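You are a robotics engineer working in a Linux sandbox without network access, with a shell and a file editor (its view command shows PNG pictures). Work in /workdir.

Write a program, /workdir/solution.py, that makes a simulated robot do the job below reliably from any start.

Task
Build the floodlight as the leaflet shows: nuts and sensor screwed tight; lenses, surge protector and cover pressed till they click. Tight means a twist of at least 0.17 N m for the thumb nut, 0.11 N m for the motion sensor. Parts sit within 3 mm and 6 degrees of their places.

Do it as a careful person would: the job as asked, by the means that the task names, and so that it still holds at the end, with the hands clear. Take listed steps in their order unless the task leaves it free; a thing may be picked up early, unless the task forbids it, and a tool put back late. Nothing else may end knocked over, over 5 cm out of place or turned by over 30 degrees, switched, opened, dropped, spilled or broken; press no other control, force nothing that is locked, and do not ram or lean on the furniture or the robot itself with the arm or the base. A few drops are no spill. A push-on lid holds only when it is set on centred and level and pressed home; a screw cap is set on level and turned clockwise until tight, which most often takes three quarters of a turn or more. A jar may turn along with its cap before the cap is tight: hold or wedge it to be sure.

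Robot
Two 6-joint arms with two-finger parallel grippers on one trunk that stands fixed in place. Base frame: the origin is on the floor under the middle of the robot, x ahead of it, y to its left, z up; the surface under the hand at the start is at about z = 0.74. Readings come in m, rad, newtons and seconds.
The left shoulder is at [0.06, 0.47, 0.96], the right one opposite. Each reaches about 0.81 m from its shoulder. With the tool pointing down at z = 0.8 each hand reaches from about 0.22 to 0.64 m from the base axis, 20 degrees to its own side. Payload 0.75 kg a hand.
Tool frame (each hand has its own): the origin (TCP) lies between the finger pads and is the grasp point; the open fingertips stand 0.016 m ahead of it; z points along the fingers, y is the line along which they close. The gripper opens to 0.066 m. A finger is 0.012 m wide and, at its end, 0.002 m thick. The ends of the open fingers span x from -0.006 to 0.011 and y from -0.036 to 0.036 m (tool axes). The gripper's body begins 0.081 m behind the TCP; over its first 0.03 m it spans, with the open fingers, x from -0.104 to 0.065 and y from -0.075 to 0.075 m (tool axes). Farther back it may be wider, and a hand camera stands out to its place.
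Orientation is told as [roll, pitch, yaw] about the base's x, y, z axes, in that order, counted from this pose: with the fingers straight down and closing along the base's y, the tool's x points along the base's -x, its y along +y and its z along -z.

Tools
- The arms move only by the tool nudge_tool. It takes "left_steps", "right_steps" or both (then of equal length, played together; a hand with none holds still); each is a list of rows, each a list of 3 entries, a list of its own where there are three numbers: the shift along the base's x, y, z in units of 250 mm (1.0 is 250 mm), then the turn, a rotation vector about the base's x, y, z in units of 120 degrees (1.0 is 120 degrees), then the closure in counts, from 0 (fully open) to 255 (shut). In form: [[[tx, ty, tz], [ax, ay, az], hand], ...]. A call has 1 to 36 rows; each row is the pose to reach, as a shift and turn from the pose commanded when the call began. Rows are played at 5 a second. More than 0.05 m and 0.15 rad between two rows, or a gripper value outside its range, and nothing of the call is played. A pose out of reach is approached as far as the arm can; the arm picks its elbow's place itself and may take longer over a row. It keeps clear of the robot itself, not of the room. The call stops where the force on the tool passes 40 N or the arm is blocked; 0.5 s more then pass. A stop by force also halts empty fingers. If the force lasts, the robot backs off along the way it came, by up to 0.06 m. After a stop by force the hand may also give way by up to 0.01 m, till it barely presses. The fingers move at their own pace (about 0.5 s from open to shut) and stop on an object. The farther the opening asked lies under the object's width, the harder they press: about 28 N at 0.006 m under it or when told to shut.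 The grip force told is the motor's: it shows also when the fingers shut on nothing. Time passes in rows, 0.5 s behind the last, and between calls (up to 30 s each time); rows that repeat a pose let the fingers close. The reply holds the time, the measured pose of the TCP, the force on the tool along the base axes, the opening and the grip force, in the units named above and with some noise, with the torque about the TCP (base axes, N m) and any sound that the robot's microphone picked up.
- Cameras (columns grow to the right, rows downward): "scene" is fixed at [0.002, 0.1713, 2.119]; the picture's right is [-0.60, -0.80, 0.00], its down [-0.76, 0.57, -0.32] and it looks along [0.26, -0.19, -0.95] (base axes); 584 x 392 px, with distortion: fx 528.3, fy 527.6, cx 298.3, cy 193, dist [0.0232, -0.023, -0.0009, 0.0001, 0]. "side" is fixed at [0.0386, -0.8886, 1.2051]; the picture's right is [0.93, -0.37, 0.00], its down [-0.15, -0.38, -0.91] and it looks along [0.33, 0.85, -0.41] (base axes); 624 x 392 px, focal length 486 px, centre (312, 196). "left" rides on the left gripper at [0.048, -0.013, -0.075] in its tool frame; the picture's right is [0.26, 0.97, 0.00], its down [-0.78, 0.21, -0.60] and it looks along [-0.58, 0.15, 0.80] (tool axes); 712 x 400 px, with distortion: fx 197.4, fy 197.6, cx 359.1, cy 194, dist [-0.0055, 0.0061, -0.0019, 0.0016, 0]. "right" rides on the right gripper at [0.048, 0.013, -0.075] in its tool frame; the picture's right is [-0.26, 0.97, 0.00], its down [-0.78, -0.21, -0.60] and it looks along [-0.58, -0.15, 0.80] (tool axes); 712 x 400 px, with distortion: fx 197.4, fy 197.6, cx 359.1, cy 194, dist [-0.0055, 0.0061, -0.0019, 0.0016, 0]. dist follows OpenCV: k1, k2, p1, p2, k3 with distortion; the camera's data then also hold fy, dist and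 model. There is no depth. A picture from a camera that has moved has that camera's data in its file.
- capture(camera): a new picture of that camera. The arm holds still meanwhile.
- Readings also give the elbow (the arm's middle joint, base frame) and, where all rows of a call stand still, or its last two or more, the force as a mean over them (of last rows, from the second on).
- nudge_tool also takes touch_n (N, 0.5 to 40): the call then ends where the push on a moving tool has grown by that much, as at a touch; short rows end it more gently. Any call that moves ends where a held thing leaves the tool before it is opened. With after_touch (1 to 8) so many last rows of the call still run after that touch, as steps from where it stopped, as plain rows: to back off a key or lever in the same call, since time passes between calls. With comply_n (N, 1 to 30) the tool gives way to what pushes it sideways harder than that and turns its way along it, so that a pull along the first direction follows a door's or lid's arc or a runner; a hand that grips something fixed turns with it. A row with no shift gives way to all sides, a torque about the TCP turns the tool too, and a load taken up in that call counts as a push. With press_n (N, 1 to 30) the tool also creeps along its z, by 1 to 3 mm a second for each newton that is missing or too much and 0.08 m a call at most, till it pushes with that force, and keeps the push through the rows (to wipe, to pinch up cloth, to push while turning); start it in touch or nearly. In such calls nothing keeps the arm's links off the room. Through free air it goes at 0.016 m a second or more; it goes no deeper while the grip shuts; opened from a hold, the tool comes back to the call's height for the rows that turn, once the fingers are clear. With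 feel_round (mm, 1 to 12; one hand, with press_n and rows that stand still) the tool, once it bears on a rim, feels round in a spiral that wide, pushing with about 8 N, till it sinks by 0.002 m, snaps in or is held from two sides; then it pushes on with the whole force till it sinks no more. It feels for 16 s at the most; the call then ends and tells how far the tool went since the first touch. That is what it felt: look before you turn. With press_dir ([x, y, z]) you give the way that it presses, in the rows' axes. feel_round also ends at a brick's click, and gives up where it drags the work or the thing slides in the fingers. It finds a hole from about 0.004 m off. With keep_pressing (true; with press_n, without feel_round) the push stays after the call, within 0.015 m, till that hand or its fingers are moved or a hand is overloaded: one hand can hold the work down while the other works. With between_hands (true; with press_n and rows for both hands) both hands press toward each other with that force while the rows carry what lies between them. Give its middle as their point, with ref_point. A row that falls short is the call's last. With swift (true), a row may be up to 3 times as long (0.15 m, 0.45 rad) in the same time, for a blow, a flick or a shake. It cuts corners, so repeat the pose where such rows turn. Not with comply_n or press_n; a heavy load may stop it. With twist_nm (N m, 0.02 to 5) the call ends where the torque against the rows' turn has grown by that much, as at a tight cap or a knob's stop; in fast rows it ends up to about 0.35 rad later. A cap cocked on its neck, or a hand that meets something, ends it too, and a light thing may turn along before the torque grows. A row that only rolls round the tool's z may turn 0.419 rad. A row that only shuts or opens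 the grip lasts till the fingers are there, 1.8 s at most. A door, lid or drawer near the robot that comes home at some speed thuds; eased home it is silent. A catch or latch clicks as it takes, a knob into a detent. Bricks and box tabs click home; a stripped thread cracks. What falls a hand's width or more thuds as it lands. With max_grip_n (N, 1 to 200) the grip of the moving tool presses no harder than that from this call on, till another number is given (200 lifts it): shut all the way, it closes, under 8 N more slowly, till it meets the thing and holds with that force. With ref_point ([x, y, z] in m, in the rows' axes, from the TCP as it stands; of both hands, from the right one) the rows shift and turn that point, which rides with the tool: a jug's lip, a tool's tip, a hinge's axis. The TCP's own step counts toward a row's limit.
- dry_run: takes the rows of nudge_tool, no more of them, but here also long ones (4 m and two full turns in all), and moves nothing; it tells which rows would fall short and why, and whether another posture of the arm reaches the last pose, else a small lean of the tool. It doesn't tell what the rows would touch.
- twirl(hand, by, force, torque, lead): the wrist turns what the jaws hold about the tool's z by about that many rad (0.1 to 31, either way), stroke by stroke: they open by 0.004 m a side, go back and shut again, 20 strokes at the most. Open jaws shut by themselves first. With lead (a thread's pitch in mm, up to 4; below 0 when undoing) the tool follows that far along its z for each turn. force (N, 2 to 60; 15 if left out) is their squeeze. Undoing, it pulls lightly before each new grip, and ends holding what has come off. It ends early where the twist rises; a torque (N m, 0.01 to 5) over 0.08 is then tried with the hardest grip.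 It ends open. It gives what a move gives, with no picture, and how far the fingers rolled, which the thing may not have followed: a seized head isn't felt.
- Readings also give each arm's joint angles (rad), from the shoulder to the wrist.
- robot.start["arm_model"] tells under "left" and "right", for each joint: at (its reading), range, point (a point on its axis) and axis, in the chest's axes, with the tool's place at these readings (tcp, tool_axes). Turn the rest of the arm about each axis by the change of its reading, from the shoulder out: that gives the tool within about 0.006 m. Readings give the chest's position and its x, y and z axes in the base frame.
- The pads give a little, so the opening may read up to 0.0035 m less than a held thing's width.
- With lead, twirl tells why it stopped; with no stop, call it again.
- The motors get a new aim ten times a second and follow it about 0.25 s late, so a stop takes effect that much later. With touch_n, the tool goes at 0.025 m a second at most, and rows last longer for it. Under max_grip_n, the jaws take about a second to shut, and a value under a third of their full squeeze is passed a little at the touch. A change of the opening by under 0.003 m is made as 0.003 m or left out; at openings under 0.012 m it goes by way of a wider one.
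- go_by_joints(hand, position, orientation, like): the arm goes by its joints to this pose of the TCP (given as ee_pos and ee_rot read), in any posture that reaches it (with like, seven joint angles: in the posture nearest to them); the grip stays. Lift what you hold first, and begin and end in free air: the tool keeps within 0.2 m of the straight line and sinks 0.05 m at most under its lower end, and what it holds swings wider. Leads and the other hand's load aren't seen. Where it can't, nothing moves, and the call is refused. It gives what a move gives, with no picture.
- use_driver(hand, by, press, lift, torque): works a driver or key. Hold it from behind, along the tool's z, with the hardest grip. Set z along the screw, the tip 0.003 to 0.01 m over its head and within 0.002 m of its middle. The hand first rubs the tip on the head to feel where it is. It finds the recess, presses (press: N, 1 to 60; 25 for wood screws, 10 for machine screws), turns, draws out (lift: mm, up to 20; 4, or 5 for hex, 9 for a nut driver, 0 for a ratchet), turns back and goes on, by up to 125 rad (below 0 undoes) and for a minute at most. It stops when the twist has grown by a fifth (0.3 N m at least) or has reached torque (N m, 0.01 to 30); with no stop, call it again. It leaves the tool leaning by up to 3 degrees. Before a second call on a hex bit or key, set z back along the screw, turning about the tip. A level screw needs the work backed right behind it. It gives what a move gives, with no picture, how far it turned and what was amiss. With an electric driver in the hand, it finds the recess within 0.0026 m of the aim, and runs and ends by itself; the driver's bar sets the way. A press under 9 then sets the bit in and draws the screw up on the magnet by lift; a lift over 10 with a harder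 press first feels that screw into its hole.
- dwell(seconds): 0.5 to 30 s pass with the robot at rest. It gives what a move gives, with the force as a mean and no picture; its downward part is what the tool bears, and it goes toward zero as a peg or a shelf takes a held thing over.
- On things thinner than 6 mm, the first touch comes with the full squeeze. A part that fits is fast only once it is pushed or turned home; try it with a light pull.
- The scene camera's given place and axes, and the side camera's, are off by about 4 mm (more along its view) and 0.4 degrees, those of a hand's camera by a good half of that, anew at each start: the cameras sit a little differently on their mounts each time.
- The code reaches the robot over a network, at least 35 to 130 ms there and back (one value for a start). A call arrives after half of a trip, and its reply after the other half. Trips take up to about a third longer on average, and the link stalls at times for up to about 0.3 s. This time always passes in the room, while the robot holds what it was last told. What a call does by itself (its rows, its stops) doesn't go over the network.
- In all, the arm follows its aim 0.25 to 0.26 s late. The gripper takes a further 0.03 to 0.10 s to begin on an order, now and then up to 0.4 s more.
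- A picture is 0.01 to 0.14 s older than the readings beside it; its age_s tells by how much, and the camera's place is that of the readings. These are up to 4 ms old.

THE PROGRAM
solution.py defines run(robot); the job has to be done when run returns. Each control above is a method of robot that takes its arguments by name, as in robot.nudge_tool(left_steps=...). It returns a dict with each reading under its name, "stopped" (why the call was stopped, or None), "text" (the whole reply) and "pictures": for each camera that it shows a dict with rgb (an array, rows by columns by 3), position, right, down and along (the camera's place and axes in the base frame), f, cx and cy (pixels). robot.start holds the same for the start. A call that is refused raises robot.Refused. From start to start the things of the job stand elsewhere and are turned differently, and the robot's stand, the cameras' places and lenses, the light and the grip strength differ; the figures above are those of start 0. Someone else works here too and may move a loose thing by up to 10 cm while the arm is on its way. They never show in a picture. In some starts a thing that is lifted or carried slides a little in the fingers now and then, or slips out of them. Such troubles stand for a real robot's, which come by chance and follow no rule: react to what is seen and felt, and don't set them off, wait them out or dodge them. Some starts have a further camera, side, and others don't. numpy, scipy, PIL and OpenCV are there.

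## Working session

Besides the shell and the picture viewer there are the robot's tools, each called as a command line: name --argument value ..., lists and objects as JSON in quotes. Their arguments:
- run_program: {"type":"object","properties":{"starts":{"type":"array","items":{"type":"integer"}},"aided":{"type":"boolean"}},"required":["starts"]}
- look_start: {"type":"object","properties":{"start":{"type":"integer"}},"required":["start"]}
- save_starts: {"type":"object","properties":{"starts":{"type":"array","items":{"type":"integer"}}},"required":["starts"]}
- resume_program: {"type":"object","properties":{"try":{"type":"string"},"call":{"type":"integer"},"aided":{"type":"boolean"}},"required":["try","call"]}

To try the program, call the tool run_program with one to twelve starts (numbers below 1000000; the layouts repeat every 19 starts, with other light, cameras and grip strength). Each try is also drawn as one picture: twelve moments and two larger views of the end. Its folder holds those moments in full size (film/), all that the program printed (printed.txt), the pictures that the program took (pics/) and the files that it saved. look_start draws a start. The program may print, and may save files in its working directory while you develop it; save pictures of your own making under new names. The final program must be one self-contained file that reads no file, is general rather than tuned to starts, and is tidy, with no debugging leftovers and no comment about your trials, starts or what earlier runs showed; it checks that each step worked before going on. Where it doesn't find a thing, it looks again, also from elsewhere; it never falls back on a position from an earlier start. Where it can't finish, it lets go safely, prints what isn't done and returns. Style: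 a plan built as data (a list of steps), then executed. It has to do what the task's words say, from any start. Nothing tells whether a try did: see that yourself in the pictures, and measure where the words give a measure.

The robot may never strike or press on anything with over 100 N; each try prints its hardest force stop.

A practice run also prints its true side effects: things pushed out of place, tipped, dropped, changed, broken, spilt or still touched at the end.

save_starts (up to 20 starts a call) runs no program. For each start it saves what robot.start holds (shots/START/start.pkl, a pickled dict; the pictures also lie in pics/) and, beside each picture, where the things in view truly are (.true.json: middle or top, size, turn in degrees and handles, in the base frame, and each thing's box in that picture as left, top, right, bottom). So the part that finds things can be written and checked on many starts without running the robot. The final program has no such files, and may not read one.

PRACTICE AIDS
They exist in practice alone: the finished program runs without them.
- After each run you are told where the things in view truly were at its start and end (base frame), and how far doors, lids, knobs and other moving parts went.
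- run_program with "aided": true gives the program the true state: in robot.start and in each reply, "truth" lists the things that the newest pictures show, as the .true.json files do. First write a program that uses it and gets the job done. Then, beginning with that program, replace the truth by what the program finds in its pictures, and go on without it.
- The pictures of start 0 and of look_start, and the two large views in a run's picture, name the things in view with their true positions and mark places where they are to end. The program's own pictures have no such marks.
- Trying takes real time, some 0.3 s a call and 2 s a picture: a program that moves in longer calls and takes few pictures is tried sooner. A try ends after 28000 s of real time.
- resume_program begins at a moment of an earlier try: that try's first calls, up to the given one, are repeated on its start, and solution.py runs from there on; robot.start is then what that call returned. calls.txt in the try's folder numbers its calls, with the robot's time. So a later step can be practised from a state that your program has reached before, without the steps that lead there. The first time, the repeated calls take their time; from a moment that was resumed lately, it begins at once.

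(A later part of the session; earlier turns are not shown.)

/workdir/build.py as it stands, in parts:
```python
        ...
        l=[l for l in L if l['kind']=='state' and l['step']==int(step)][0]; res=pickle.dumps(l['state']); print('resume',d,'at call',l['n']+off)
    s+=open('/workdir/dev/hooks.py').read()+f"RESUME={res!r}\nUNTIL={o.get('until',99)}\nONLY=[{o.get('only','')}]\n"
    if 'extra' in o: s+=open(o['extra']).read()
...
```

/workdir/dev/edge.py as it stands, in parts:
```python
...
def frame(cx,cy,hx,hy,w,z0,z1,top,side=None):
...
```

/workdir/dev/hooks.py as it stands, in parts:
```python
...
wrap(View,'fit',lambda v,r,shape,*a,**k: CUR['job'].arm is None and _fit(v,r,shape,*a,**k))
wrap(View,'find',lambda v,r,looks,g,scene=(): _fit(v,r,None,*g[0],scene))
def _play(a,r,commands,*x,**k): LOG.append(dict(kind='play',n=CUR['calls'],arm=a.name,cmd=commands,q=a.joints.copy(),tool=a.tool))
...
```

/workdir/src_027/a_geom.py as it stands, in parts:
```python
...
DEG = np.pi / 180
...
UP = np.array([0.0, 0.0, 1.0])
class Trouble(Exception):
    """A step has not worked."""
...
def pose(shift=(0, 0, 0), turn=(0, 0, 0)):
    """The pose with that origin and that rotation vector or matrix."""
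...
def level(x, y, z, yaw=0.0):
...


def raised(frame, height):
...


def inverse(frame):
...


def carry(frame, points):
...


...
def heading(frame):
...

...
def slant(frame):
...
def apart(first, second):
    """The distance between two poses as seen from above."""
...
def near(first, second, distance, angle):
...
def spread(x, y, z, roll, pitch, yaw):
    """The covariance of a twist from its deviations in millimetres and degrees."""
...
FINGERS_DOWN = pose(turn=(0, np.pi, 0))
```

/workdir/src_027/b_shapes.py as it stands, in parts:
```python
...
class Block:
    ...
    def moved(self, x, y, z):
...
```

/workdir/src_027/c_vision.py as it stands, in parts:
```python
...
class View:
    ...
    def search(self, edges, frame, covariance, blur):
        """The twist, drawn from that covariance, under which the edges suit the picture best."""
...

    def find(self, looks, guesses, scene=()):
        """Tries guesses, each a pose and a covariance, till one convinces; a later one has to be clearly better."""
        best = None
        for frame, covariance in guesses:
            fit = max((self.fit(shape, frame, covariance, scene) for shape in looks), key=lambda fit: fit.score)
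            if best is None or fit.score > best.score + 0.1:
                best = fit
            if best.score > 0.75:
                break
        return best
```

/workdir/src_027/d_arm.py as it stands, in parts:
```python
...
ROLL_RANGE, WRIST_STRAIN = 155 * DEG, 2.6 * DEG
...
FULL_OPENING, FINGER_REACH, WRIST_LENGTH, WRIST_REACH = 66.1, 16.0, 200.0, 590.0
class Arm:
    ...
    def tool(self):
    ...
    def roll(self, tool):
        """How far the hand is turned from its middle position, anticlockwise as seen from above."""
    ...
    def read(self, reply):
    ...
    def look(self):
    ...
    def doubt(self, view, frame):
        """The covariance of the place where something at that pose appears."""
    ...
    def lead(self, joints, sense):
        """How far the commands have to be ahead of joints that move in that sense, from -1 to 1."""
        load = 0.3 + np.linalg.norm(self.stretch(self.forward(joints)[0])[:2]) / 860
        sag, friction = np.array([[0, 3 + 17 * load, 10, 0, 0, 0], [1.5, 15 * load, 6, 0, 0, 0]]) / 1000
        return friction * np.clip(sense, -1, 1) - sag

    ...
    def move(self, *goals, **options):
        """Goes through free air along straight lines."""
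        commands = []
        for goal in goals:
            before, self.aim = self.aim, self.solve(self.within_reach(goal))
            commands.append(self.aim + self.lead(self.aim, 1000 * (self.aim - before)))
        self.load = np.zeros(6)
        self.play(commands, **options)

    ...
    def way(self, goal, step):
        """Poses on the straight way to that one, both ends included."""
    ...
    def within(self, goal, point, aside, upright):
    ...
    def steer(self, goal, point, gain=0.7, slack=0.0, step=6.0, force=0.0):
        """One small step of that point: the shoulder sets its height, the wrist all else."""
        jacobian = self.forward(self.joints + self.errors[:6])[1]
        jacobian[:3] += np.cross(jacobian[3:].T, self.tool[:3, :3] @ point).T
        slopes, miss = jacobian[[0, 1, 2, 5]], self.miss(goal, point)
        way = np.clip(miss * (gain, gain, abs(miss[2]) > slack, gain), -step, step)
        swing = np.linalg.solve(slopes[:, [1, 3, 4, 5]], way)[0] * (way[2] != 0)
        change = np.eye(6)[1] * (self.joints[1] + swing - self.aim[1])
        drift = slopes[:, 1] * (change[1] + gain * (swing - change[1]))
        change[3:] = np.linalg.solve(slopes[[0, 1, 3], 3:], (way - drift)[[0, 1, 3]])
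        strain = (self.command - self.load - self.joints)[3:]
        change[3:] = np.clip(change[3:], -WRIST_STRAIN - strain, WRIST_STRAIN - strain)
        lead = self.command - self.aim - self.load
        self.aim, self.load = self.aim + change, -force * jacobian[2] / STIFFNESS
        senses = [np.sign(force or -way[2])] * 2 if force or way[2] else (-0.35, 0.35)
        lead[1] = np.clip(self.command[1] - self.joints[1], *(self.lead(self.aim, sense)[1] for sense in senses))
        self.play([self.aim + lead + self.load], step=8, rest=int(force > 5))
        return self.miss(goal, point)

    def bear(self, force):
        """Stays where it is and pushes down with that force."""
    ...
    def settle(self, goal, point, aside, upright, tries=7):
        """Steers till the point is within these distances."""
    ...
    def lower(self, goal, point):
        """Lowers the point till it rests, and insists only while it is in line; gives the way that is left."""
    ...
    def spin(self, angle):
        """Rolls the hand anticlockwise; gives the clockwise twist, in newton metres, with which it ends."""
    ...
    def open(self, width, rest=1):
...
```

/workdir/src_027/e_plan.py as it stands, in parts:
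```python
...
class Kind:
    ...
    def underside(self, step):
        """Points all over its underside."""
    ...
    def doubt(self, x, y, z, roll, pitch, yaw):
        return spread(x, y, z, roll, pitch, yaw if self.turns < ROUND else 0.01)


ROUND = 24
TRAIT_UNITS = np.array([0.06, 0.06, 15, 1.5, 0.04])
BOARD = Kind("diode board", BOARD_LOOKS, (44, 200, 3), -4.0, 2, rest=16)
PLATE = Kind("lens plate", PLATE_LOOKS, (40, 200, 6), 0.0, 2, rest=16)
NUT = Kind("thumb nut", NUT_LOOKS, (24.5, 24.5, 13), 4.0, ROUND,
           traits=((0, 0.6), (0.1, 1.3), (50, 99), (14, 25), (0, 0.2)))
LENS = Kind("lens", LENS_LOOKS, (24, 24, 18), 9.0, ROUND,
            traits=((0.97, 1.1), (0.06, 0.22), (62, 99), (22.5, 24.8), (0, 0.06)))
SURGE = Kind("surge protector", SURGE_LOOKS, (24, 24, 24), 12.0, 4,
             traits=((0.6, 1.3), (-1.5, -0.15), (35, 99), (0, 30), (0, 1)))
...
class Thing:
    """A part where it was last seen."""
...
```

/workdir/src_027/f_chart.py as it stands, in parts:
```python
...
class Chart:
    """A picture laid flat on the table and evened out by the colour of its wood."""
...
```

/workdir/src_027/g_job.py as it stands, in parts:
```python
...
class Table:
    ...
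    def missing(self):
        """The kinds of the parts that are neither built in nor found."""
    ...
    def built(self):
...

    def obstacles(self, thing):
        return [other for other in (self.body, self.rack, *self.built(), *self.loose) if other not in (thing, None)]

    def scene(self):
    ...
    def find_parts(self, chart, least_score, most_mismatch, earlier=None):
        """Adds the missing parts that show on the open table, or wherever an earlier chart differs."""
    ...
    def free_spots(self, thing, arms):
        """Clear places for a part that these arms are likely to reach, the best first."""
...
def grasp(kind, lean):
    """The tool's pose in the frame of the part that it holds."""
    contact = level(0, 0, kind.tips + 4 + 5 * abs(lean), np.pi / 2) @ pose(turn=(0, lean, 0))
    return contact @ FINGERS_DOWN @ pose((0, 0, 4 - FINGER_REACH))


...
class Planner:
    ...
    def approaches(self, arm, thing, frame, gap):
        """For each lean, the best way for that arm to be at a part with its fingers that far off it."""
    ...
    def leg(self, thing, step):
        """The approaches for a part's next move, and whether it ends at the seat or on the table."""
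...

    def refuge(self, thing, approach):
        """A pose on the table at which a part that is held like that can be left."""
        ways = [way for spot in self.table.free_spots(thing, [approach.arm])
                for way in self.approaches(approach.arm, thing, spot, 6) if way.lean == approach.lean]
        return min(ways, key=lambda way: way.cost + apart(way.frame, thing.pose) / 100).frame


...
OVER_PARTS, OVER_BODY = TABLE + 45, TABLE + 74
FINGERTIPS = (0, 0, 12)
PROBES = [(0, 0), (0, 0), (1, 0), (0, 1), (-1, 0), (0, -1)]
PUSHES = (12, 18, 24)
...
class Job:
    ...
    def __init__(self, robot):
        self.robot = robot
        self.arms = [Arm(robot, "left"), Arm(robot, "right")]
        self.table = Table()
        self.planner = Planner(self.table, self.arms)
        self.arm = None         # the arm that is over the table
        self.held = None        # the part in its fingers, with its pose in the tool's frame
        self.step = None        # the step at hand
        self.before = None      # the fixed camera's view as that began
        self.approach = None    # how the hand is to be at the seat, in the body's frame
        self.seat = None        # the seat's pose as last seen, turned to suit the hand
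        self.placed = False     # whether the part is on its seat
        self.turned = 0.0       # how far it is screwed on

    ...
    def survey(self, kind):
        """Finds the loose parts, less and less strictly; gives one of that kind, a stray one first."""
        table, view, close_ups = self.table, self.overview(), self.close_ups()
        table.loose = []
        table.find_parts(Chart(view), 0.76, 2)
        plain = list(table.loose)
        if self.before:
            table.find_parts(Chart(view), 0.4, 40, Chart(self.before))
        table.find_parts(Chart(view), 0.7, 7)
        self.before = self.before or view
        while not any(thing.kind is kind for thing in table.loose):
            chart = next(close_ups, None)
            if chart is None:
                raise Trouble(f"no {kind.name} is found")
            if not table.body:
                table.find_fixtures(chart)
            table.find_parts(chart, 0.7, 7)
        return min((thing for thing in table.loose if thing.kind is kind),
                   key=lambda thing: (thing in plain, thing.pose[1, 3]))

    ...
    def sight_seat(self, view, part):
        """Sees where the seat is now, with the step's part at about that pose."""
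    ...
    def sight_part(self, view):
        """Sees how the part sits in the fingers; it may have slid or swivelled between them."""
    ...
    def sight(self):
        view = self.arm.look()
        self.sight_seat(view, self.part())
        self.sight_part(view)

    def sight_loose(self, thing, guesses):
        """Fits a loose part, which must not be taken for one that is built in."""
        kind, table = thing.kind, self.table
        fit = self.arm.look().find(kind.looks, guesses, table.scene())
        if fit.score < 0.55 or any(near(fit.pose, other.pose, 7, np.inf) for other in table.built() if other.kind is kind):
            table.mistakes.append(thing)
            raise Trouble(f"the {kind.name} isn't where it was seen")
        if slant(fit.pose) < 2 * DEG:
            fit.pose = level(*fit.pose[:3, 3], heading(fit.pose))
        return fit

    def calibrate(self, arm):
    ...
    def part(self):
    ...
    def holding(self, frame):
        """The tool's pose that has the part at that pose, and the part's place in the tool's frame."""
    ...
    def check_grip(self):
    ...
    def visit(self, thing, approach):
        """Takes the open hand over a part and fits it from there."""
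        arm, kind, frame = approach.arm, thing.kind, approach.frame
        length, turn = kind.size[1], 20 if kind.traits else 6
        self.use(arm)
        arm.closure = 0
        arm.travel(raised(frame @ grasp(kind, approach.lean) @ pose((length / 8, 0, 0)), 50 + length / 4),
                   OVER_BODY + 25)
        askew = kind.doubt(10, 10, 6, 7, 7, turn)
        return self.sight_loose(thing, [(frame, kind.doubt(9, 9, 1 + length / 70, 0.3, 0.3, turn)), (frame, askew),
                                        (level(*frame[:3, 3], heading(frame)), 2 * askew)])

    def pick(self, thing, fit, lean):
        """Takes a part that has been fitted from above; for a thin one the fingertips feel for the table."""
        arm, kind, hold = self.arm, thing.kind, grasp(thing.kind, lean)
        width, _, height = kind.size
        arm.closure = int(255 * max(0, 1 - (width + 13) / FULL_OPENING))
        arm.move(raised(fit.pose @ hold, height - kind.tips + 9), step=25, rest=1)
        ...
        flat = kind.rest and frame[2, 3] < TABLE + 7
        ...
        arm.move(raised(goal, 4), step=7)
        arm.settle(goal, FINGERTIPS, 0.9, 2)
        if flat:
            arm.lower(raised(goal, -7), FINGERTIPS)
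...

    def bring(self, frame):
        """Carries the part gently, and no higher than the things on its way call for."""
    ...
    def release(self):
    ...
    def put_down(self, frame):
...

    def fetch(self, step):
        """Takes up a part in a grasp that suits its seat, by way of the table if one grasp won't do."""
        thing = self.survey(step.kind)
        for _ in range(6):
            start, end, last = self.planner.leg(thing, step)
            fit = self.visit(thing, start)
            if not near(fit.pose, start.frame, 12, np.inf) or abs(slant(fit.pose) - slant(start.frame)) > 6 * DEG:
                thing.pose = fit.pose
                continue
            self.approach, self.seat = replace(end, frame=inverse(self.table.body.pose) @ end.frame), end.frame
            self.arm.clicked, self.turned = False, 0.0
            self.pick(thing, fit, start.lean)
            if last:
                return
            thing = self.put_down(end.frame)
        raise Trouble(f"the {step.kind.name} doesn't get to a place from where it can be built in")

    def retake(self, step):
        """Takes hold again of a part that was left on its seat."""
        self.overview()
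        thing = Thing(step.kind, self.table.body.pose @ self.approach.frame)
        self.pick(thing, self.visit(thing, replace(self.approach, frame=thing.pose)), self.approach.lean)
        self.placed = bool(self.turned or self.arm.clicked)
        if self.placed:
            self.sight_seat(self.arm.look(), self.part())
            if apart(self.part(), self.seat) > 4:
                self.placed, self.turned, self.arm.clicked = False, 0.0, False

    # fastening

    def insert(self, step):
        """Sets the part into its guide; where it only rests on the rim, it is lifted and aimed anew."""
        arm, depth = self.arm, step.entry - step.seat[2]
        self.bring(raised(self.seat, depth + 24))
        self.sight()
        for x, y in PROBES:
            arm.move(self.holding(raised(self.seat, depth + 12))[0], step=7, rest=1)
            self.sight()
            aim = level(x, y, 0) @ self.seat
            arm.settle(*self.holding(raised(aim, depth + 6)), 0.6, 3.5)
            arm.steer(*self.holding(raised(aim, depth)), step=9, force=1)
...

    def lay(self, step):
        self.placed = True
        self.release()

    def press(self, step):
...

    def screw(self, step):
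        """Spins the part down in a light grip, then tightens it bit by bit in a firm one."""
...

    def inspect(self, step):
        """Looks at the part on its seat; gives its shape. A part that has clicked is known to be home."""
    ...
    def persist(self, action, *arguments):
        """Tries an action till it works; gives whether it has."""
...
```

```bash
cd /workdir && python3 - <<'EOF'
import re
def sub(path, old, new, count=1):
    s=open(path).read()
    assert s.count(old)>=1, (path, old)
    open(path,'w').write(s.replace(old,new,count))
A='src/d_arm.py'; J='src/g_job.py'; P='src/e_plan.py'; V='src/c_vision.py'
# upward integral
sub(A,'''"""How far the commands have to be ahead of joints that move in that sense, from -1 to 1."""''','''"""How far the commands have to be ahead of joints that move in that sense, 1 or -1."""''')
sub(A,"return friction * np.clip(sense, -1, 1) - sag","return friction * sense - sag")
sub(A,"commands.append(self.aim + self.lead(self.aim, 1000 * (self.aim - before)))","commands.append(self.aim + self.lead(self.aim, np.clip(1000 * (self.aim - before), -1, 1)))")
sub(A,"senses = [np.sign(force or -way[2])] * 2 if force or way[2] else (-0.35, 0.35)","senses = (1, 1) if force or way[2] < 0 else (-2, -1) if way[2] else (-0.35, 0.35)")
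# kinds
sub(P,"LENS_LOOKS, (24, 24, 18), 9.0,","LENS_LOOKS, (24, 24, 18), 9.7,")
sub(P,'''        return spread(x, y, z, roll, pitch, yaw if self.turns < ROUND else 0.01)
''','''        return spread(x, y, z, roll, pitch, yaw if self.turns < ROUND else 0.01)

    def gap(self, first, second):
        """How far its underside has to go, at the most, from one pose to another."""
        return np.linalg.norm(carry(first, self.underside(500)) - carry(second, self.underside(500)), axis=1).max()

    def levelled(self, frame):
        """That pose without the tilts that are too slight to be told from a picture."""
        across, along = np.arcsin(frame[2, :2]) * (np.abs(frame[2, :2]) * self.size[:2] > 6)
        top = self.size[2] * UP
        return level(*carry(frame, top), heading(frame)) @ pose(turn=(along, -across, 0)) @ pose(-top)
''')
sub(J,'''    contact = level(0, 0, kind.tips + 4 + 5 * abs(lean), np.pi / 2) @ pose(turn=(0, lean, 0))
    return contact @ FINGERS_DOWN @ pose((0, 0, 4 - FINGER_REACH))
''','''    tool = level(0, 0, 0, np.pi / 2) @ pose(turn=(0, lean, 0)) @ FINGERS_DOWN @ pose((0, 0, 4 - FINGER_REACH))
    return raised(tool, kind.tips - carry(tool, [(-2, 0, FINGER_REACH), (9, 0, FINGER_REACH)])[:, 2].min())
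''')
sub(J,'''        self.placed = False     # whether the part is on its seat
''','''        self.arrived = False    # whether the part may have been left at its seat
        self.placed = False     # whether what guides it may have hold of it
''')
sub(J,'''        plain = list(table.loose)
        if self.before:
            table.find_parts(Chart(view), 0.4, 40, Chart(self.before))
        table.find_parts(Chart(view), 0.7, 7)
        self.before = self.before or view
''','''        plain = list(table.loose)
        if not (self.before and table.missing()):
            self.before = view
        elif self.arrived and kind in table.missing():
            table.loose.append(Thing(kind, table.body.pose @ level(*self.step.seat)))
        else:
            table.find_parts(Chart(view), 0.4, 40, Chart(self.before))
        table.find_parts(Chart(view), 0.7, 7)
''')
sub(J,'''        if fit.score < 0.55 or any(near(fit.pose, other.pose, 7, np.inf) for other in table.built() if other.kind is kind):
            table.mistakes.append(thing)
            raise Trouble(f"the {kind.name} isn't where it was seen")
        if slant(fit.pose) < 2 * DEG:
            fit.pose = level(*fit.pose[:3, 3], heading(fit.pose))
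        return fit
''','''        built_in = any(other.kind is kind and apart(fit.pose, other.pose) < 7 for other in table.built())
        if fit.score < 0.5 or built_in:
            table.mistakes += [thing] * (3 if fit.score < 0.25 else 1)
            self.arrived = False
            raise Trouble(f"the {kind.name} isn't where it was seen")
        return replace(fit, pose=kind.levelled(fit.pose))
''')
sub(J,'''        askew = kind.doubt(10, 10, 6, 7, 7, turn)
        return self.sight_loose(thing, [(frame, kind.doubt(9, 9, 1 + length / 70, 0.3, 0.3, turn)), (frame, askew),
                                        (level(*frame[:3, 3], heading(frame)), 2 * askew)])
''','''        flat, askew = level(*frame[:3, 3], heading(frame)), kind.doubt(10, 10, 6, 7, 7, turn)
        return self.sight_loose(thing, [(flat, kind.doubt(9, 9, 1 + length / 70, 0.3, 0.3, turn)), (frame, askew),
                                        (flat, 2 * askew)])

    def surround(self, goal, aside, upright):
        """Brings the open fingers to rest round a part."""
        for _ in range(3):
            self.arm.settle(goal, FINGERTIPS, aside, upright)
            self.arm.bear(0)
            if self.arm.within(goal, FINGERTIPS, aside + 1, upright + 0.5):
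                return
        raise Trouble(f"the fingers don't get round the {self.step.kind.name}")
''')
sub(J,"        arm.settle(goal, FINGERTIPS, 0.9, 2)\n","        self.surround(goal, 0.9, 1.8)\n")
s=open(J).read()
a=s.index("    def fetch(self, step):"); b=s.index("    def screw(self, step):")
s=s[:a]+'''    def fetch(self, step):
        """Takes up a part in a grasp that suits its seat, by way of the table if one grasp won't do.

        A part that only has to be laid, and already lies on its seat, is left there.
        """
        thing = self.survey(step.kind)
        for _ in range(6):
            start, end, last = self.planner.leg(thing, step)
            fit = self.visit(thing, start)
            if not near(fit.pose, start.frame, 12, np.inf) or abs(slant(fit.pose) - slant(start.frame)) > 6 * DEG:
                thing.pose = fit.pose
                continue
            self.approach, self.seat = replace(end, frame=inverse(self.table.body.pose) @ end.frame), end.frame
            at_seat = last and apart(fit.pose, end.frame) < 8
            if at_seat and step.fastening == "lay" and self.inspect(step):
                return
            self.arm.clicked, self.arrived, self.turned = False, at_seat, self.turned * at_seat
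            self.pick(thing, fit, start.lean)
            if last:
                return
            thing = self.put_down(end.frame)
        raise Trouble(f"the {step.kind.name} doesn't get to a place from where it can be built in")

    # fastening

    def hover(self, height):
        """Has the part that far over its seat, and looks at both."""
        self.arm.move(self.holding(raised(self.seat, height))[0], step=7, rest=1)
        self.sight()
        self.placed = False

    def insert(self, step):
        """Sets the part into its guide; where it only rests on the rim, it is lifted and aimed anew."""
        arm, depth = self.arm, step.entry - step.seat[2]
        self.bring(raised(self.seat, depth + 24))
        self.arrived = True
        self.sight()
        self.hover(depth + 12)
        for x, y in PROBES:
            aim = level(x, y, 0) @ self.seat
            arm.settle(*self.holding(raised(aim, depth + 6)), 0.6, 3.5)
            self.placed = True
            arm.steer(*self.holding(raised(aim, depth)), step=9, force=1)
            if arm.lower(*self.holding(aim)) < step.left:
                return
            self.hover(depth + 12)
        raise Trouble(f"the {step.kind.name} doesn't go in")

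    def lay(self, _):
        self.release()

    def press(self, step):
        """Pushes harder and harder till the part clicks."""
        for force in PUSHES:
            if not self.arm.clicked:
                with contextlib.suppress(Trouble):
                    self.arm.bear(force)
        if self.arm.clicked:
            self.release()
        else:
            self.hover(step.entry - step.seat[2] + 12)
        if not self.arm.clicked:
            raise Trouble(f"the {step.kind.name} hasn't clicked home")

    def regrip(self, kind):
        """Lets go of a part on its thread, winds the wrist back and takes it again."""
        def over_seat(height):
            hold = raised(grasp(kind, 0), height)
            return level(*self.seat[:3, 3], heading(arm.tool @ inverse(hold))) @ hold

        arm = self.arm
        arm.open(kind.size[0] + 16)
        self.surround(over_seat(5.5), 2.5, 3.5)
        arm.spin(ROLL_RANGE - arm.roll(arm.tool))
        self.sight_seat(arm.look(), raised(self.seat, 3))
        self.surround(over_seat(2), 0.9, 2.7)
        arm.open(0)
        self.check_grip()

'''+s[b:]
open(J,'w').write(s)
EOF
sed -n '/def screw/,$p' src/g_job.py
```

```text
    def screw(self, step):
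        """Spins the part down in a light grip, then tightens it bit by bit in a firm one."""
        arm, torques, free = self.arm, [0.0], step.turns * 2 * np.pi - 1
        self.placed = True
        arm.bear(0)
        while np.mean(torques[-3:]) < step.torque + 0.09 and sum(t > step.torque for t in torques[-12:]) < 9:
            if self.turned > 2 * free:
                raise Trouble(f"the {step.kind.name} doesn't get tight")
            if arm.roll(arm.tool) < 0.1 - ROLL_RANGE:
                self.regrip(step.kind)
            loose = self.turned < free - 0.2
            arm.squeeze(LIGHT_GRIP if loose else FIRM_GRIP)
            angle = free - self.turned if loose else 0.06 if torques[-1] > 0.07 else 0.2
            angle = min(angle, arm.roll(arm.tool) + ROLL_RANGE)
            self.turned += angle
            torque = arm.spin(-angle)
            torques.append(0 if loose else torque - 0.06)
        arm.spin(0.03)
        self.release()

    def inspect(self, step):
        """Looks at the part on its seat; gives its shape. A part that has clicked is known to be home."""
        view, kind = self.arm.look(), step.kind
        self.sight_seat(view, self.seat)
        seat = self.seat @ level(0, 0, 0, -heading(self.approach.frame))
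        tilt = 3 if kind.turns < ROUND else 0.3
        fit = view.find(kind.looks, [(seat, kind.doubt(1, 1, 2, tilt, tilt, 1))], self.table.scene())
        if not (self.arm.clicked or (fit.score > 0.5 and near(fit.pose, seat, 2.7, 3 * DEG))):
            raise Trouble(f"the {kind.name} doesn't sit right")
        return fit.shape

    # the whole

    def attempt(self, step):
        """Does a step, or what is left of it."""
        take, self.placed = self.retake if self.placed else self.fetch, False
        take(step)
        if not self.placed:
            self.insert(step)
        getattr(self, step.fastening)(step)
        self.table.assembly += [solid.moved(*step.seat) for solid in self.inspect(step)]
        self.table.done.append(step)

    def let_go(self):
        """Leaves the hand empty and clear."""
        if self.held and not self.placed and self.arm.opening > 5:
            self.put_down(self.planner.refuge(Thing(self.held.kind, self.part()), self.approach))
        elif self.arm and (self.held or self.arm.tool[2, 3] < OVER_BODY + 25):
            self.release()

    def persist(self, action, *arguments):
        """Tries an action till it works; gives whether it has."""
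        for failures in range(ATTEMPTS):
            self.planner.variety = min(2 * failures, 8)
            try:
                if failures:
                    self.let_go()
                action(*arguments)
                return True
            except (Trouble, self.robot.Refused) as trouble:
                print(f"Trouble: {trouble}")
        return False

    def prepare(self):
        for arm in self.arms:
            arm.anchor()
            self.park(arm)
        self.survey(PLAN[0].kind)
        for arm in self.arms[::-1]:
            self.calibrate(arm)

    def carry_out(self, step):
        self.step, self.before, self.placed = step, None, False
        return self.persist(self.attempt, step)

    def finish(self):
        self.let_go()
        self.use(None)


def run(robot):
    job = Job(robot)
    if job.persist(job.prepare):
        for step in PLAN:
            if not job.carry_out(step):
                break
    job.persist(job.finish)
    left = [step.kind.name for step in PLAN if step not in job.table.done]
    print("Not done: " + ", ".join(left) if left else "The floodlight is built.")
```

```bash
cd /workdir && ./lg 027_start18 2 3 ' mv | st \[' | cut -c1-175 | awk 'NR<22 || (NR>50 && NR%3==0) || NR>132' | head -90
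```

```text
 78 129.6 STEP 2 thumb nut
 80 134.7 fit body 0.71 [1. -0.3 -0. 0. -0. 0.2]
 80 134.7 SURVEY 11 of 11 [] body [418.8 90.6 -0.1] []
 80 134.7 PICK thumb nut [566. 112. 740.] left lean -16.00 yaw -30.00 cost 4.73
 82 142.1 fit nut/0 0.99 [2. 0.7 -0.1 0. 0. 0. ]
 82 142.1 found [565.6 109.9 739.9] slant 0 true [-0.1 1.9 0.1 0. 148. ]
 84 143.9 fit nut/0 1.00 [-0.2 0.2 0.6 -0. -0. -0. ]
 84 143.9 found [565.9 110.1 740.5] slant 0 true [-0.4 1.7 -0.5 0. 148. ]
 89 149.3 open (0,) 23.70 28.70
 89 149.3 PUT [276. 144. 740.]
 91 155.5 st 1 [-0.5 0.7 16.5 -0. ] e [-1 2 2 2 5 -2] F [1 -1 4] z 9.5 true [-0.1 0.1 0.5 0. 118. ]
 92 156.3 st 1 [-0.4 1.4 11.4 0. ] e [-1 3 1 -4 9 4] F [1 -2 5] z 4.4 true [-0.1 0.4 0.6 1. 118. ]
 93 157.0 st 1 [-0.5 1.1 7.4 0. ] e [0 0 2 -4 9 4] F [1 -2 5] z 0.4 true [-0. 0.7 0.6 0. 118. ]
 94 157.8 st 1 [-0.1 0.3 5.6 0. ] e [-1 -6 2 0 10 0] F [-2 2 13] z -1.4 true [-0.4 0.5 1.4 0. 118. ]
 95 158.6 st 1 [0. 0.2 5.6 0. ] e [-1 -12 2 -1 17 2] F [-4 7 18] z -1.4 true [-0.5 0.6 1.4 0. 118. ]
 96 159.4 st 4 [0.5 -0.2 5.2 0.1] e [1 -15 0 -12 5 14] F [-1 3 19] z -1.8 true [0. 1. 1.8 0. 118. ]
 96 159.4 LEFT 3.78
 97 160.3 st 0 [-0. -0.1 0.6 -0. ] e [0 10 4 -1 -1 1] F [-2 3 2]
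 98 161.5 open (31.7,) 31.70 0.00
 99 163.3 PICK thumb nut [276. 144. 740.] left lean 0.00 yaw -60.00 cost 0.18
 101 165.2 fit nut/0 0.99 [0.1 -1. -0.8 -0. -0. 0. ]
 139 215.2 open (0,) 24.30 7.70
 143 221.8 st 0 [0.4 0.1 0.2 -0.1] e [2 25 9 0 0 2] F [-7 9 -2] z 47.6 true [-0.6 1.3 -1.6 0. 94. ]
 148 228.3 st 0 [0.3 -0.4 2.2 -0. ] e [0 16 1 -4 8 2] F [1 -1 2] z 47.9 true [0.1 1.7 -1.9 0. 94. ]
 151 235.2 open (40.5,) 41.30 0.00
 155 240.8 fit body 0.85 [-0.7 0.2 0.3 0.1 0.5 0.1]
 159 248.5 turn -5.41 24.27 g 7.10 w 24.0 tq 0.06 e [1 21 15 0 -7 6] at [1.3 0.1 7.7] [-1.2 0.5 1.6 0. -155. ]
 162 254.0 turn 5.41 24.27 g 0.00 w 41.0 tq -0.06 e [1 21 12 -2 -1 -6] at [0.9 -0.7 8.4] [-1.2 0.5 1.6 0. -155. ]
 165 257.4 open (0,) 24.30 7.30
 168 262.9 st 0 [-0.2 0.1 -0.3 0. ] e [0 18 14 -2 -6 3] F [8 -13 -1] z 48.9 true [0.9 1. -5.9 0. -105. ]
 172 268.7 st 0 [-0.3 0.6 0.5 0. ] e [0 17 7 0 4 -2] F [-2 3 1] z 44.8 true [1.9 -0.1 -1.8 0. -105. ]
 175 275.6 open (40.5,) 40.60 0.00
 180 283.1 turn 5.41 35.08 g 0.00 w 40.6 tq -0.06 e [0 23 20 -2 -7 -6] at [-0.4 -0.5 8. ] [-1. 0.5 -0.3 0. -53. ]
 184 287.4 open (0,) 24.30 7.60
 187 291.4 turn -0.20 36.90 g 27.00 w 23.4 tq 0.09 e [4 19 21 0 1 9] at [3.5 -1.4 10.1] [-0.7 0.2 -0.3 0. -149. ]
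 190 294.3 turn -0.20 37.50 g 27.40 w 23.4 tq 0.09 e [3 17 25 -2 0 9] at [2.3 -2.2 10.1] [-0.7 0.2 -0.3 0. 177. ]
 193 297.2 turn -0.06 37.96 g 27.00 w 23.4 tq 0.10 e [0 17 25 -2 0 10] at [1.1 -2.3 9.8] [-0.7 0.2 -0.3 0. 151. ]
 196 300.1 turn -0.20 38.56 g 27.20 w 23.4 tq 0.13 e [-3 19 21 0 -1 13] at [-0.5 -1.5 9.9] [0.3 0.2 -0.3 0. 117. ]
 199 303.0 turn -0.06 38.74 g 27.50 w 23.4 tq 0.20 e [-3 22 15 -2 5 20] at [-0.7 -1.6 10. ] [-0.7 0.2 -0.3 0. 107. ]
 202 305.9 turn -0.06 38.92 g 27.10 w 23.4 tq 0.30 e [-3 22 15 0 4 29] at [-0.5 -1.4 10.1] [-0.7 0.2 -0.3 0. 101. ]
 205 308.8 turn -0.06 39.10 g 26.30 w 23.0 tq 0.26 e [-4 22 14 -5 5 25] at [-2.4 -1.6 9.9] [-0.7 0.2 -0.3 0. 100. ]
 208 312.3 TEXT nudge_tool ['stopped in row 2 (left hand): the held thing left the tool; the commanded pose is now the measured one']
 211 315.2 open (8.0,) 8.00 0.10
 216 326.7 fit nut/0 0.82 [2. 0.6 0.1 0. 0. -0. ]
 218 328.3 found [380.3 1.6 782. ] slant 0 true [0.2 0.2 0. 0. 99. ]
 223 334.3 st 0 [0.7 -0.6 0.1 -0.1] e [1 18 2 -1 0 -4] F [5 -7 2] z 42.0 true [0.5 0.2 0. 0. 99. ]
 226 337.2 turn -0.06 39.60 g 27.80 w 23.4 tq 0.39 e [0 17 3 -2 0 37] at [0. -1.7 1.6] [-0.5 0.9 -0.8 0. 97. ]
 229 340.3 open (31.400000000000002,) 31.40 0.10
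 231 342.1 DONE thumb nut true [-0.4 0.5 0. 0. 97. ]
```

```bash
cd /workdir && sed -e 's/  */ /g' -e 's/\[ /[/g' runs/027_start18/log.txt | awk '$1>=172 && $1<=211' | cut -c1-175
```

```text
 172 268.7 st 0 [-0.3 0.6 0.5 0. ] e [0 17 7 0 4 -2] F [-2 3 1] z 44.8 true [1.9 -0.1 -1.8 0. -105. ]
 173 270.9 open (0,) 24.60 7.90
 174 274.5 turn -5.41 35.08 g 7.60 w 24.6 tq 0.02 e [1 15 14 0 -3 2] at [1.5 -0.9 5.2] [-1. 0.5 -0.3 0. -53. ]
 175 275.6 open (40.5,) 40.60 0.00
 176 276.8 st [-0.5 0.4 -1.4 -0.1] e [1 37 14 -1 -6 0] F [14 -22 -5] z 47.2 true [-0.1 0.4 -5.2 0. -53. ]
 177 277.6 st 0 [-0.3 0.5 -2.7 0. ] e [1 25 23 -1 -13 0] F [13 -18 -3] z 44.5 true [0.3 -0.1 -2.5 0. -53. ]
 178 278.6 st [-0.9 1.2 -1.4 -0.1] e [1 40 17 -1 -3 -1] F [0 0 -7] z 47.2 true [0.5 -0.4 -5.2 0. -53. ]
 179 279.6 st 0 [1. -1.4 2. 0.1] e [1 26 7 -2 4 0] F [-6 10 -2] z 49.2 true [-0.6 1.1 -7.2 0. -53. ]
 180 283.1 turn 5.41 35.08 g 0.00 w 40.6 tq -0.06 e [0 23 20 -2 -7 -6] at [-0.4 -0.5 8. ] [-1. 0.5 -0.3 0. -53. ]
 181 283.1 fit body 0.86 [-0.1 0.2 0.2 0.1 0.5 -0.2]
 182 284.4 st [0.1 -0.3 2.3 0.2] e [0 23 18 -5 -7 -2] F [1 -1 -2] z 47.4 true [-0.1 0.3 -5.4 0. -53. ]
 183 285.2 st 0 [-0. 0. 0.1 -0. ] e [0 23 18 -5 -7 -2] F [7 -11 -1] z 47.5 true [-0.1 0.3 -5.5 0. -53. ]
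 184 287.4 open (0,) 24.30 7.60
 185 289.1 turn -1.62 36.70 g 7.10 w 24.0 tq 0.13 e [5 22 14 0 5 13] at [4.1 -1. 10.3] [-0.7 0.2 -0.3 0. -137. ]
 186 290.3 open (0,) 23.40 26.90
 187 291.4 turn -0.20 36.90 g 27.00 w 23.4 tq 0.09 e [4 19 21 0 1 9] at [3.5 -1.4 10.1] [-0.7 0.2 -0.3 0. -149. ]
 188 292.3 turn -0.20 37.10 g 27.90 w 23.4 tq 0.07 e [4 19 20 0 3 7] at [3.2 -1.9 10.1] [-0.7 0.2 -0.3 0. -160. ]
 189 293.3 turn -0.20 37.30 g 27.20 w 23.4 tq 0.08 e [3 18 23 -1 2 8] at [2.8 -2.1 10.2] [-0.7 0.2 -0.3 0. -172. ]
 190 294.3 turn -0.20 37.50 g 27.40 w 23.4 tq 0.09 e [3 17 25 -2 0 9] at [2.3 -2.2 10.1] [-0.7 0.2 -0.3 0. 177. ]
 191 295.2 turn -0.20 37.70 g 27.10 w 23.4 tq 0.07 e [2 17 25 -3 0 7] at [1.6 -2.3 10.1] [-0.7 0.2 -0.3 0. 166. ]
 192 296.2 turn -0.20 37.90 g 27.20 w 23.4 tq 0.13 e [0 16 26 -2 -1 13] at [1.1 -2.3 10.1] [-0.7 0.2 -0.3 0. 155. ]
 193 297.2 turn -0.06 37.96 g 27.00 w 23.4 tq 0.10 e [0 17 25 -2 0 10] at [1.1 -2.3 9.8] [-0.7 0.2 -0.3 0. 151. ]
 194 298.1 turn -0.20 38.16 g 26.90 w 23.4 tq 0.06 e [0 17 26 -4 -2 6] at [0.5 -2.2 9.8] [0.3 0.2 -0.3 0. 139. ]
 195 299.1 turn -0.20 38.36 g 27.10 w 23.4 tq 0.05 e [-2 17 25 -1 -2 5] at [0. -1.9 9.9] [0.3 0.2 -0.3 0. 128. ]
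 196 300.1 turn -0.20 38.56 g 27.20 w 23.4 tq 0.13 e [-3 19 21 0 -1 13] at [-0.5 -1.5 9.9] [0.3 0.2 -0.3 0. 117. ]
 197 301.1 turn -0.06 38.62 g 27.40 w 23.4 tq 0.20 e [-2 19 20 -2 -1 19] at [-0.6 -1.4 10. ] [0.3 0.2 -0.3 0. 114. ]
 198 302.0 turn -0.06 38.68 g 27.50 w 23.4 tq 0.21 e [-2 20 18 -3 1 20] at [-0.7 -1.4 9.9] [0.3 0.2 -0.3 0. 111. ]
 199 303.0 turn -0.06 38.74 g 27.50 w 23.4 tq 0.20 e [-3 22 15 -2 5 20] at [-0.7 -1.6 10. ] [-0.7 0.2 -0.3 0. 107. ]
 200 304.0 turn -0.06 38.80 g 27.20 w 23.4 tq 0.22 e [-2 21 17 -3 1 22] at [-0.6 -1.1 9.9] [-0.7 0.2 -0.3 0. 105. ]
 201 305.0 turn -0.06 38.86 g 27.30 w 23.4 tq 0.33 e [-2 21 18 -3 0 31] at [-0.6 -1.1 9.9] [-0.7 0.2 -0.3 0. 103. ]
 202 305.9 turn -0.06 38.92 g 27.10 w 23.4 tq 0.30 e [-3 22 15 0 4 29] at [-0.5 -1.4 10.1] [-0.7 0.2 -0.3 0. 101. ]
 203 306.9 turn -0.06 38.98 g 27.30 w 23.4 tq 0.32 e [-3 22 14 -3 5 31] at [-1.1 -1.4 10.1] [-0.7 0.2 -0.3 0. 100. ]
 204 307.9 turn -0.06 39.04 g 26.80 w 23.4 tq 0.19 e [-5 22 15 -2 4 18] at [-1.8 -1.5 9.9] [-0.7 0.2 -0.3 0. 100. ]
 205 308.8 turn -0.06 39.10 g 26.30 w 23.0 tq 0.26 e [-4 22 14 -5 5 25] at [-2.4 -1.6 9.9] [-0.7 0.2 -0.3 0. 100. ]
 206 309.8 turn -0.06 39.16 g 25.50 w 23.0 tq 0.28 e [-7 23 13 -1 5 27] at [-3.1 -1.3 10. ] [-0.7 0.2 -0.3 0. 99. ]
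 207 310.8 turn -0.06 39.22 g 25.70 w 23.0 tq 0.30 e [-7 24 12 -5 6 29] at [-3.8 -1.4 10. ] [-0.7 0.2 -0.3 0. 99. ]
 208 312.3 TEXT nudge_tool ['stopped in row 2 (left hand): the held thing left the tool; the commanded pose is now the measured one']
 209 313.1 TROUBLE the left arm has stopped in row 2 (left hand): the held thing left the tool; the commanded pose is now the measured one
 210 313.8 st 0 [-0. -0. -0. -0.] e [0 19 10 0 0 0] F [-7 8 0]
 211 315.2 open (8.0,) 8.00 0.10
```

```bash
cd /workdir && cat > dev/tq.py <<'EOF'
import sys,glob,re
for d in sorted(glob.glob(f'runs/{sys.argv[1]}_*')):
    T=[]
    for l in open(d+'/log.txt'):
        l=re.sub(r' +',' ',l).replace('[ ','[').replace(' ]',']')
        m=re.search(r'turn (\S+) (\S+) g (\S+) w (\S+) tq (\S+) .* at \[(\S+) (\S+) (\S+)\]',l)
        if m and float(m[1])<0 and float(m[3])>15: T.append([float(x) for x in m.groups()])
        if 'DONE' in l and T:
            print(d[14:].ljust(3),l.split()[4][:3],'n',len(T),'turned',T[-1][1],'grip %.0f'%T[-1][2],'w',T[0][3],T[-1][3],'z',T[0][7],T[-1][7],'tq',' '.join('%d'%round(100*t[4]) for t in T[-9:])); T=[]
EOF
python3 dev/tq.py 027
```

```text
0   nut n 13 turned 38.6 grip 27 w 23.5 23.5 z 7.7 7.6 tq 11 8 13 22 24 28 27 33 39
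0   nut n 12 turned 38.54 grip 27 w 23.8 23.8 z 7.5 7.7 tq 2 4 9 7 27 28 25 40 34
0   sen n 8 turned 18.89 grip 27 w 30.5 30.5 z 6.2 6.1 tq 5 11 7 17 20 28 28 27
12  nut n 12 turned 38.68 grip 31 w 23.5 23.5 z 7.1 7.2 tq 9 3 12 7 13 25 29 35 38
12  nut n 16 turned 38.64 grip 31 w 23.5 23.5 z 5.8 5.9 tq 11 17 24 23 19 29 27 36 39
12  sen n 14 turned 20.13 grip 32 w 30.5 30.5 z 8.6 8.9 tq 8 -1 9 7 13 21 21 32 50
13  nut n 14 turned 38.52 grip 32 w 23.4 23.4 z 7.3 7.4 tq 16 7 13 20 22 25 27 34 38
13  nut n 13 turned 38.6 grip 32 w 23.4 23.4 z 8.3 8.1 tq 7 10 12 20 26 24 27 36 36
13  sen n 8 turned 18.89 grip 32 w 30.4 30.4 z 8.4 8.3 tq 7 6 8 18 21 22 30 28
14  nut n 16 turned 38.78 grip 32 w 23.4 23.4 z 5.7 5.5 tq 12 19 20 20 31 24 25 40 40
14  nut n 15 turned 39.0 grip 32 w 23.4 23.4 z 8.9 8.9 tq 5 2 8 18 28 17 36 26 45
14  sen n 8 turned 18.75 grip 30 w 31.2 30.9 z 3.6 3.6 tq 12 11 20 19 19 24 27 46
16  nut n 16 turned 38.36 grip 33 w 23.2 23.4 z 7.0 6.8 tq 18 20 21 29 23 17 32 35 37
16  nut n 12 turned 38.54 grip 32 w 23.6 23.6 z 7.1 7.0 tq 7 10 11 9 23 29 28 37 40
16  sen n 10 turned 19.01 grip 33 w 30.4 30.4 z 8.6 8.9 tq 5 4 14 19 21 22 25 20 37
17  nut n 16 turned 38.64 grip 32 w 23.4 23.4 z 4.3 3.8 tq 15 15 25 26 30 26 38 31 31
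17  nut n 17 turned 38.7 grip 31 w 23.4 23.4 z 8.1 7.8 tq 16 22 28 30 33 27 25 35 39
17  sen n 7 turned 18.97 grip 33 w 30.4 30.4 z 6.7 5.9 tq 7 12 7 13 29 30 31
18  nut n 24 turned 39.6 grip 28 w 23.4 23.4 z 10.1 1.6 tq 30 32 19 26 28 30 27 34 39
18  nut n 16 turned 38.5 grip 27 w 23.4 23.4 z 7.3 7.4 tq 25 26 29 25 29 28 28 26 35
18  sen n 5 turned 18.57 grip 26 w 31.0 30.7 z 7.0 7.1 tq 12 12 27 27 45
2   nut n 10 turned 38.0 grip 31 w 23.5 23.5 z 5.4 5.2 tq 7 13 16 17 18 13 32 37 39
2   nut n 18 turned 38.76 grip 30 w 23.8 23.3 z 6.2 6.5 tq 34 30 20 14 19 25 38 26 35
2   sen n 6 turned 18.63 grip 30 w 31.2 31.0 z 2.9 2.9 tq 10 9 23 30 24 26
4   nut n 15 turned 38.72 grip 32 w 23.6 23.6 z 7.9 7.6 tq 9 14 22 20 24 28 30 35 35
4   nut n 16 turned 38.78 grip 32 w 23.4 23.6 z 5.4 5.3 tq 22 37 25 24 21 23 33 38 36
4   sen n 7 turned 18.69 grip 30 w 31.2 30.8 z 5.2 5.4 tq 2 10 19 25 25 27 31
5   nut n 19 turned 39.1 grip 30 w 23.8 23.5 z 6.9 6.3 tq 31 28 27 24 26 21 27 37 33
5   nut n 19 turned 38.82 grip 30 w 23.8 23.5 z 8.1 8.5 tq 31 23 34 15 15 27 30 33 35
5   sen n 7 turned 18.55 grip 31 w 30.7 30.7 z 6.7 6.8 tq 12 18 18 20 20 30 31
6   nut n 12 turned 38.26 grip 32 w 23.5 23.2 z 6.8 6.4 tq 11 7 18 18 21 15 30 28 39
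6   nut n 16 turned 38.64 grip 31 w 23.5 23.5 z 7.7 7.6 tq 27 29 30 30 29 28 27 28 37
6   sen n 9 turned 18.67 grip 32 w 30.8 30.8 z 8.3 8.5 tq 11 15 17 22 17 26 24 26 29
```

```bash
cd /workdir && python3 - <<'EOF'
def sub(path, old, new, count=1):
    s=open(path).read()
    assert s.count(old)>=1, (path, old)
    open(path,'w').write(s.replace(old,new,count))
A='src/d_arm.py'; J='src/g_job.py'; P='src/e_plan.py'; V='src/c_vision.py'
sub(V,"def find(self, looks, guesses, scene=()):","def find(self, looks, guesses, scene=(), convincing=0.75):")
sub(V,"if best.score > 0.75:","if best.score > convincing:")
sub(J,'''    def obstacles(self, thing):''','''    def build_in(self, step, shape):
        self.assembly += [solid.moved(*step.seat) for solid in shape]
        self.done.append(step)

    def obstacles(self, thing):''')
sub(J,'''        self.sight_seat(view, self.part())
        self.sight_part(view)
''','''        self.sight_seat(view, self.part())
        self.placed = False
        self.sight_part(view)
''')
sub(J,'''        self.sight()
        self.placed = False

    def insert''','''        self.sight()

    def insert''')
sub(J,'''            if at_seat and step.fastening == "lay" and self.inspect(step):
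                return
            self.arm.clicked, self.arrived, self.turned = False, at_seat, self.turned * at_seat
''','''            if at_seat and step.fastening == "lay":
                with contextlib.suppress(Trouble):
                    return self.inspect(step)
            self.arm.clicked, self.origin, self.arrived, self.placed = False, start, at_seat, at_seat
            self.turned *= at_seat
''')
sub(J,'''    def lay(self, _):
        self.release()
''','''    def lay(self, step):
        self.release()
        self.inspect(step)
''')
sub(J,'''            self.release()
        else:
            self.hover(step.entry - step.seat[2] + 12)
        if not self.arm.clicked:
            raise Trouble(f"the {step.kind.name} hasn't clicked home")
''','''            self.persist(self.release)
        else:
            self.hover(step.entry - step.seat[2] + 12)
        if not self.arm.clicked:
            raise Trouble(f"the {step.kind.name} hasn't clicked home")
        self.table.build_in(step, step.kind.looks[0])
''')
sub(J,"self.surround(over_seat(2), 0.9, 2.7)","self.surround(over_seat(1), 0.9, 2.5)")
sub(J,'''        self.placed = True
        arm.bear(0)
        while np.mean''','''        arm.bear(0)
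        while np.mean''')
s=open(J).read()
a=s.index("        arm.spin(0.03)"); b=s.index("    def persist(self")
s=s[:a]+'''        arm.spin(0.03)
        self.lay(step)

    def inspect(self, step):
        """Counts the step as done if the part is seen to sit on its seat."""
        view, kind = self.arm.look(), step.kind
        self.sight_seat(view, self.seat)
        seat, tilt = self.seat @ level(0, 0, 0, -heading(self.approach.frame)), 3 if kind.turns < ROUND else 0.3
        guesses = [(seat, kind.doubt(0.7, 0.7, 0.5, 0.2, 0.2, 0.5)), (seat, kind.doubt(1, 1, 2, tilt, tilt, 1))]
        fit = view.find(kind.looks, guesses, self.table.scene(), convincing=0.9)
        if fit.score < 0.55 or kind.gap(fit.pose, seat) > 3.3:
            raise Trouble(f"the {kind.name} doesn't sit right")
        self.table.build_in(step, fit.shape)

    # the whole

    def attempt(self, step):
        """Does a step, or what is left of it."""
        self.fetch(step)
        if self.held and not self.turned:
            self.insert(step)
        if self.held:
            getattr(self, step.fastening)(step)

    def let_go(self):
        """Leaves the hand empty and clear."""
        if self.held and self.arm.opening > 5:
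            if not self.placed:
                self.put_down(self.planner.refuge(Thing(self.held.kind, self.part()), self.origin))
            elif not self.turned:
                with contextlib.suppress(Trouble):
                    self.arm.lower(*self.holding(self.seat))
        if self.arm and (self.held or self.arm.tool[2, 3] < OVER_BODY + 25):
            self.release()

'''+s[b:]
open(J,'w').write(s)
sub(J,"except (Trouble, self.robot.Refused) as trouble:","except (Trouble, ValueError, self.robot.Refused) as trouble:")
sub(J,"self.step, self.before, self.placed = step, None, False","self.step, self.before, self.arrived, self.turned = step, None, False, 0.0")
sub(J,'''    def refuge(self, thing, approach):
        """A pose on the table at which a part that is held like that can be left."""
        ways = [way for spot in self.table.free_spots(thing, [approach.arm])
                for way in self.approaches(approach.arm, thing, spot, 6) if way.lean == approach.lean]
        return min(ways, key=lambda way: way.cost + apart(way.frame, thing.pose) / 100).frame
''','''    def refuge(self, thing, origin):
        """A pose on the table at which a part that was taken like that can be left, else where it came from."""
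        ways = [way for spot in self.table.free_spots(thing, [origin.arm])
                for way in self.approaches(origin.arm, thing, spot, 6) if way.lean == origin.lean and way.cost < 200]
        return min(ways, key=lambda way: way.cost + apart(way.frame, thing.pose) / 100, default=origin).frame
''')
sub(J,'''        self.approach = None    # how the hand is to be at the seat, in the body's frame
''','''        self.origin = None      # how the hand has taken the part
        self.approach = None    # how it is to be at the seat, in the body's frame
''')
sub('dev/hooks.py',"lambda v,r,looks,g,scene=(): _fit","lambda v,r,looks,g,scene=(),**k: _fit")
EOF
sed -n '/    def fetch/,/# fastening/p' src/g_job.py
```

```text
    def fetch(self, step):
        """Takes up a part in a grasp that suits its seat, by way of the table if one grasp won't do.

        A part that only has to be laid, and already lies on its seat, is left there.
        """
        thing = self.survey(step.kind)
        for _ in range(6):
            start, end, last = self.planner.leg(thing, step)
            fit = self.visit(thing, start)
            if not near(fit.pose, start.frame, 12, np.inf) or abs(slant(fit.pose) - slant(start.frame)) > 6 * DEG:
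                thing.pose = fit.pose
                continue
            self.approach, self.seat = replace(end, frame=inverse(self.table.body.pose) @ end.frame), end.frame
            at_seat = last and apart(fit.pose, end.frame) < 8
            if at_seat and step.fastening == "lay":
                with contextlib.suppress(Trouble):
                    return self.inspect(step)
            self.arm.clicked, self.origin, self.arrived, self.placed = False, start, at_seat, at_seat
            self.turned *= at_seat
            self.pick(thing, fit, start.lean)
            if last:
                return
            thing = self.put_down(end.frame)
        raise Trouble(f"the {step.kind.name} doesn't get to a place from where it can be built in")

    # fastening
```

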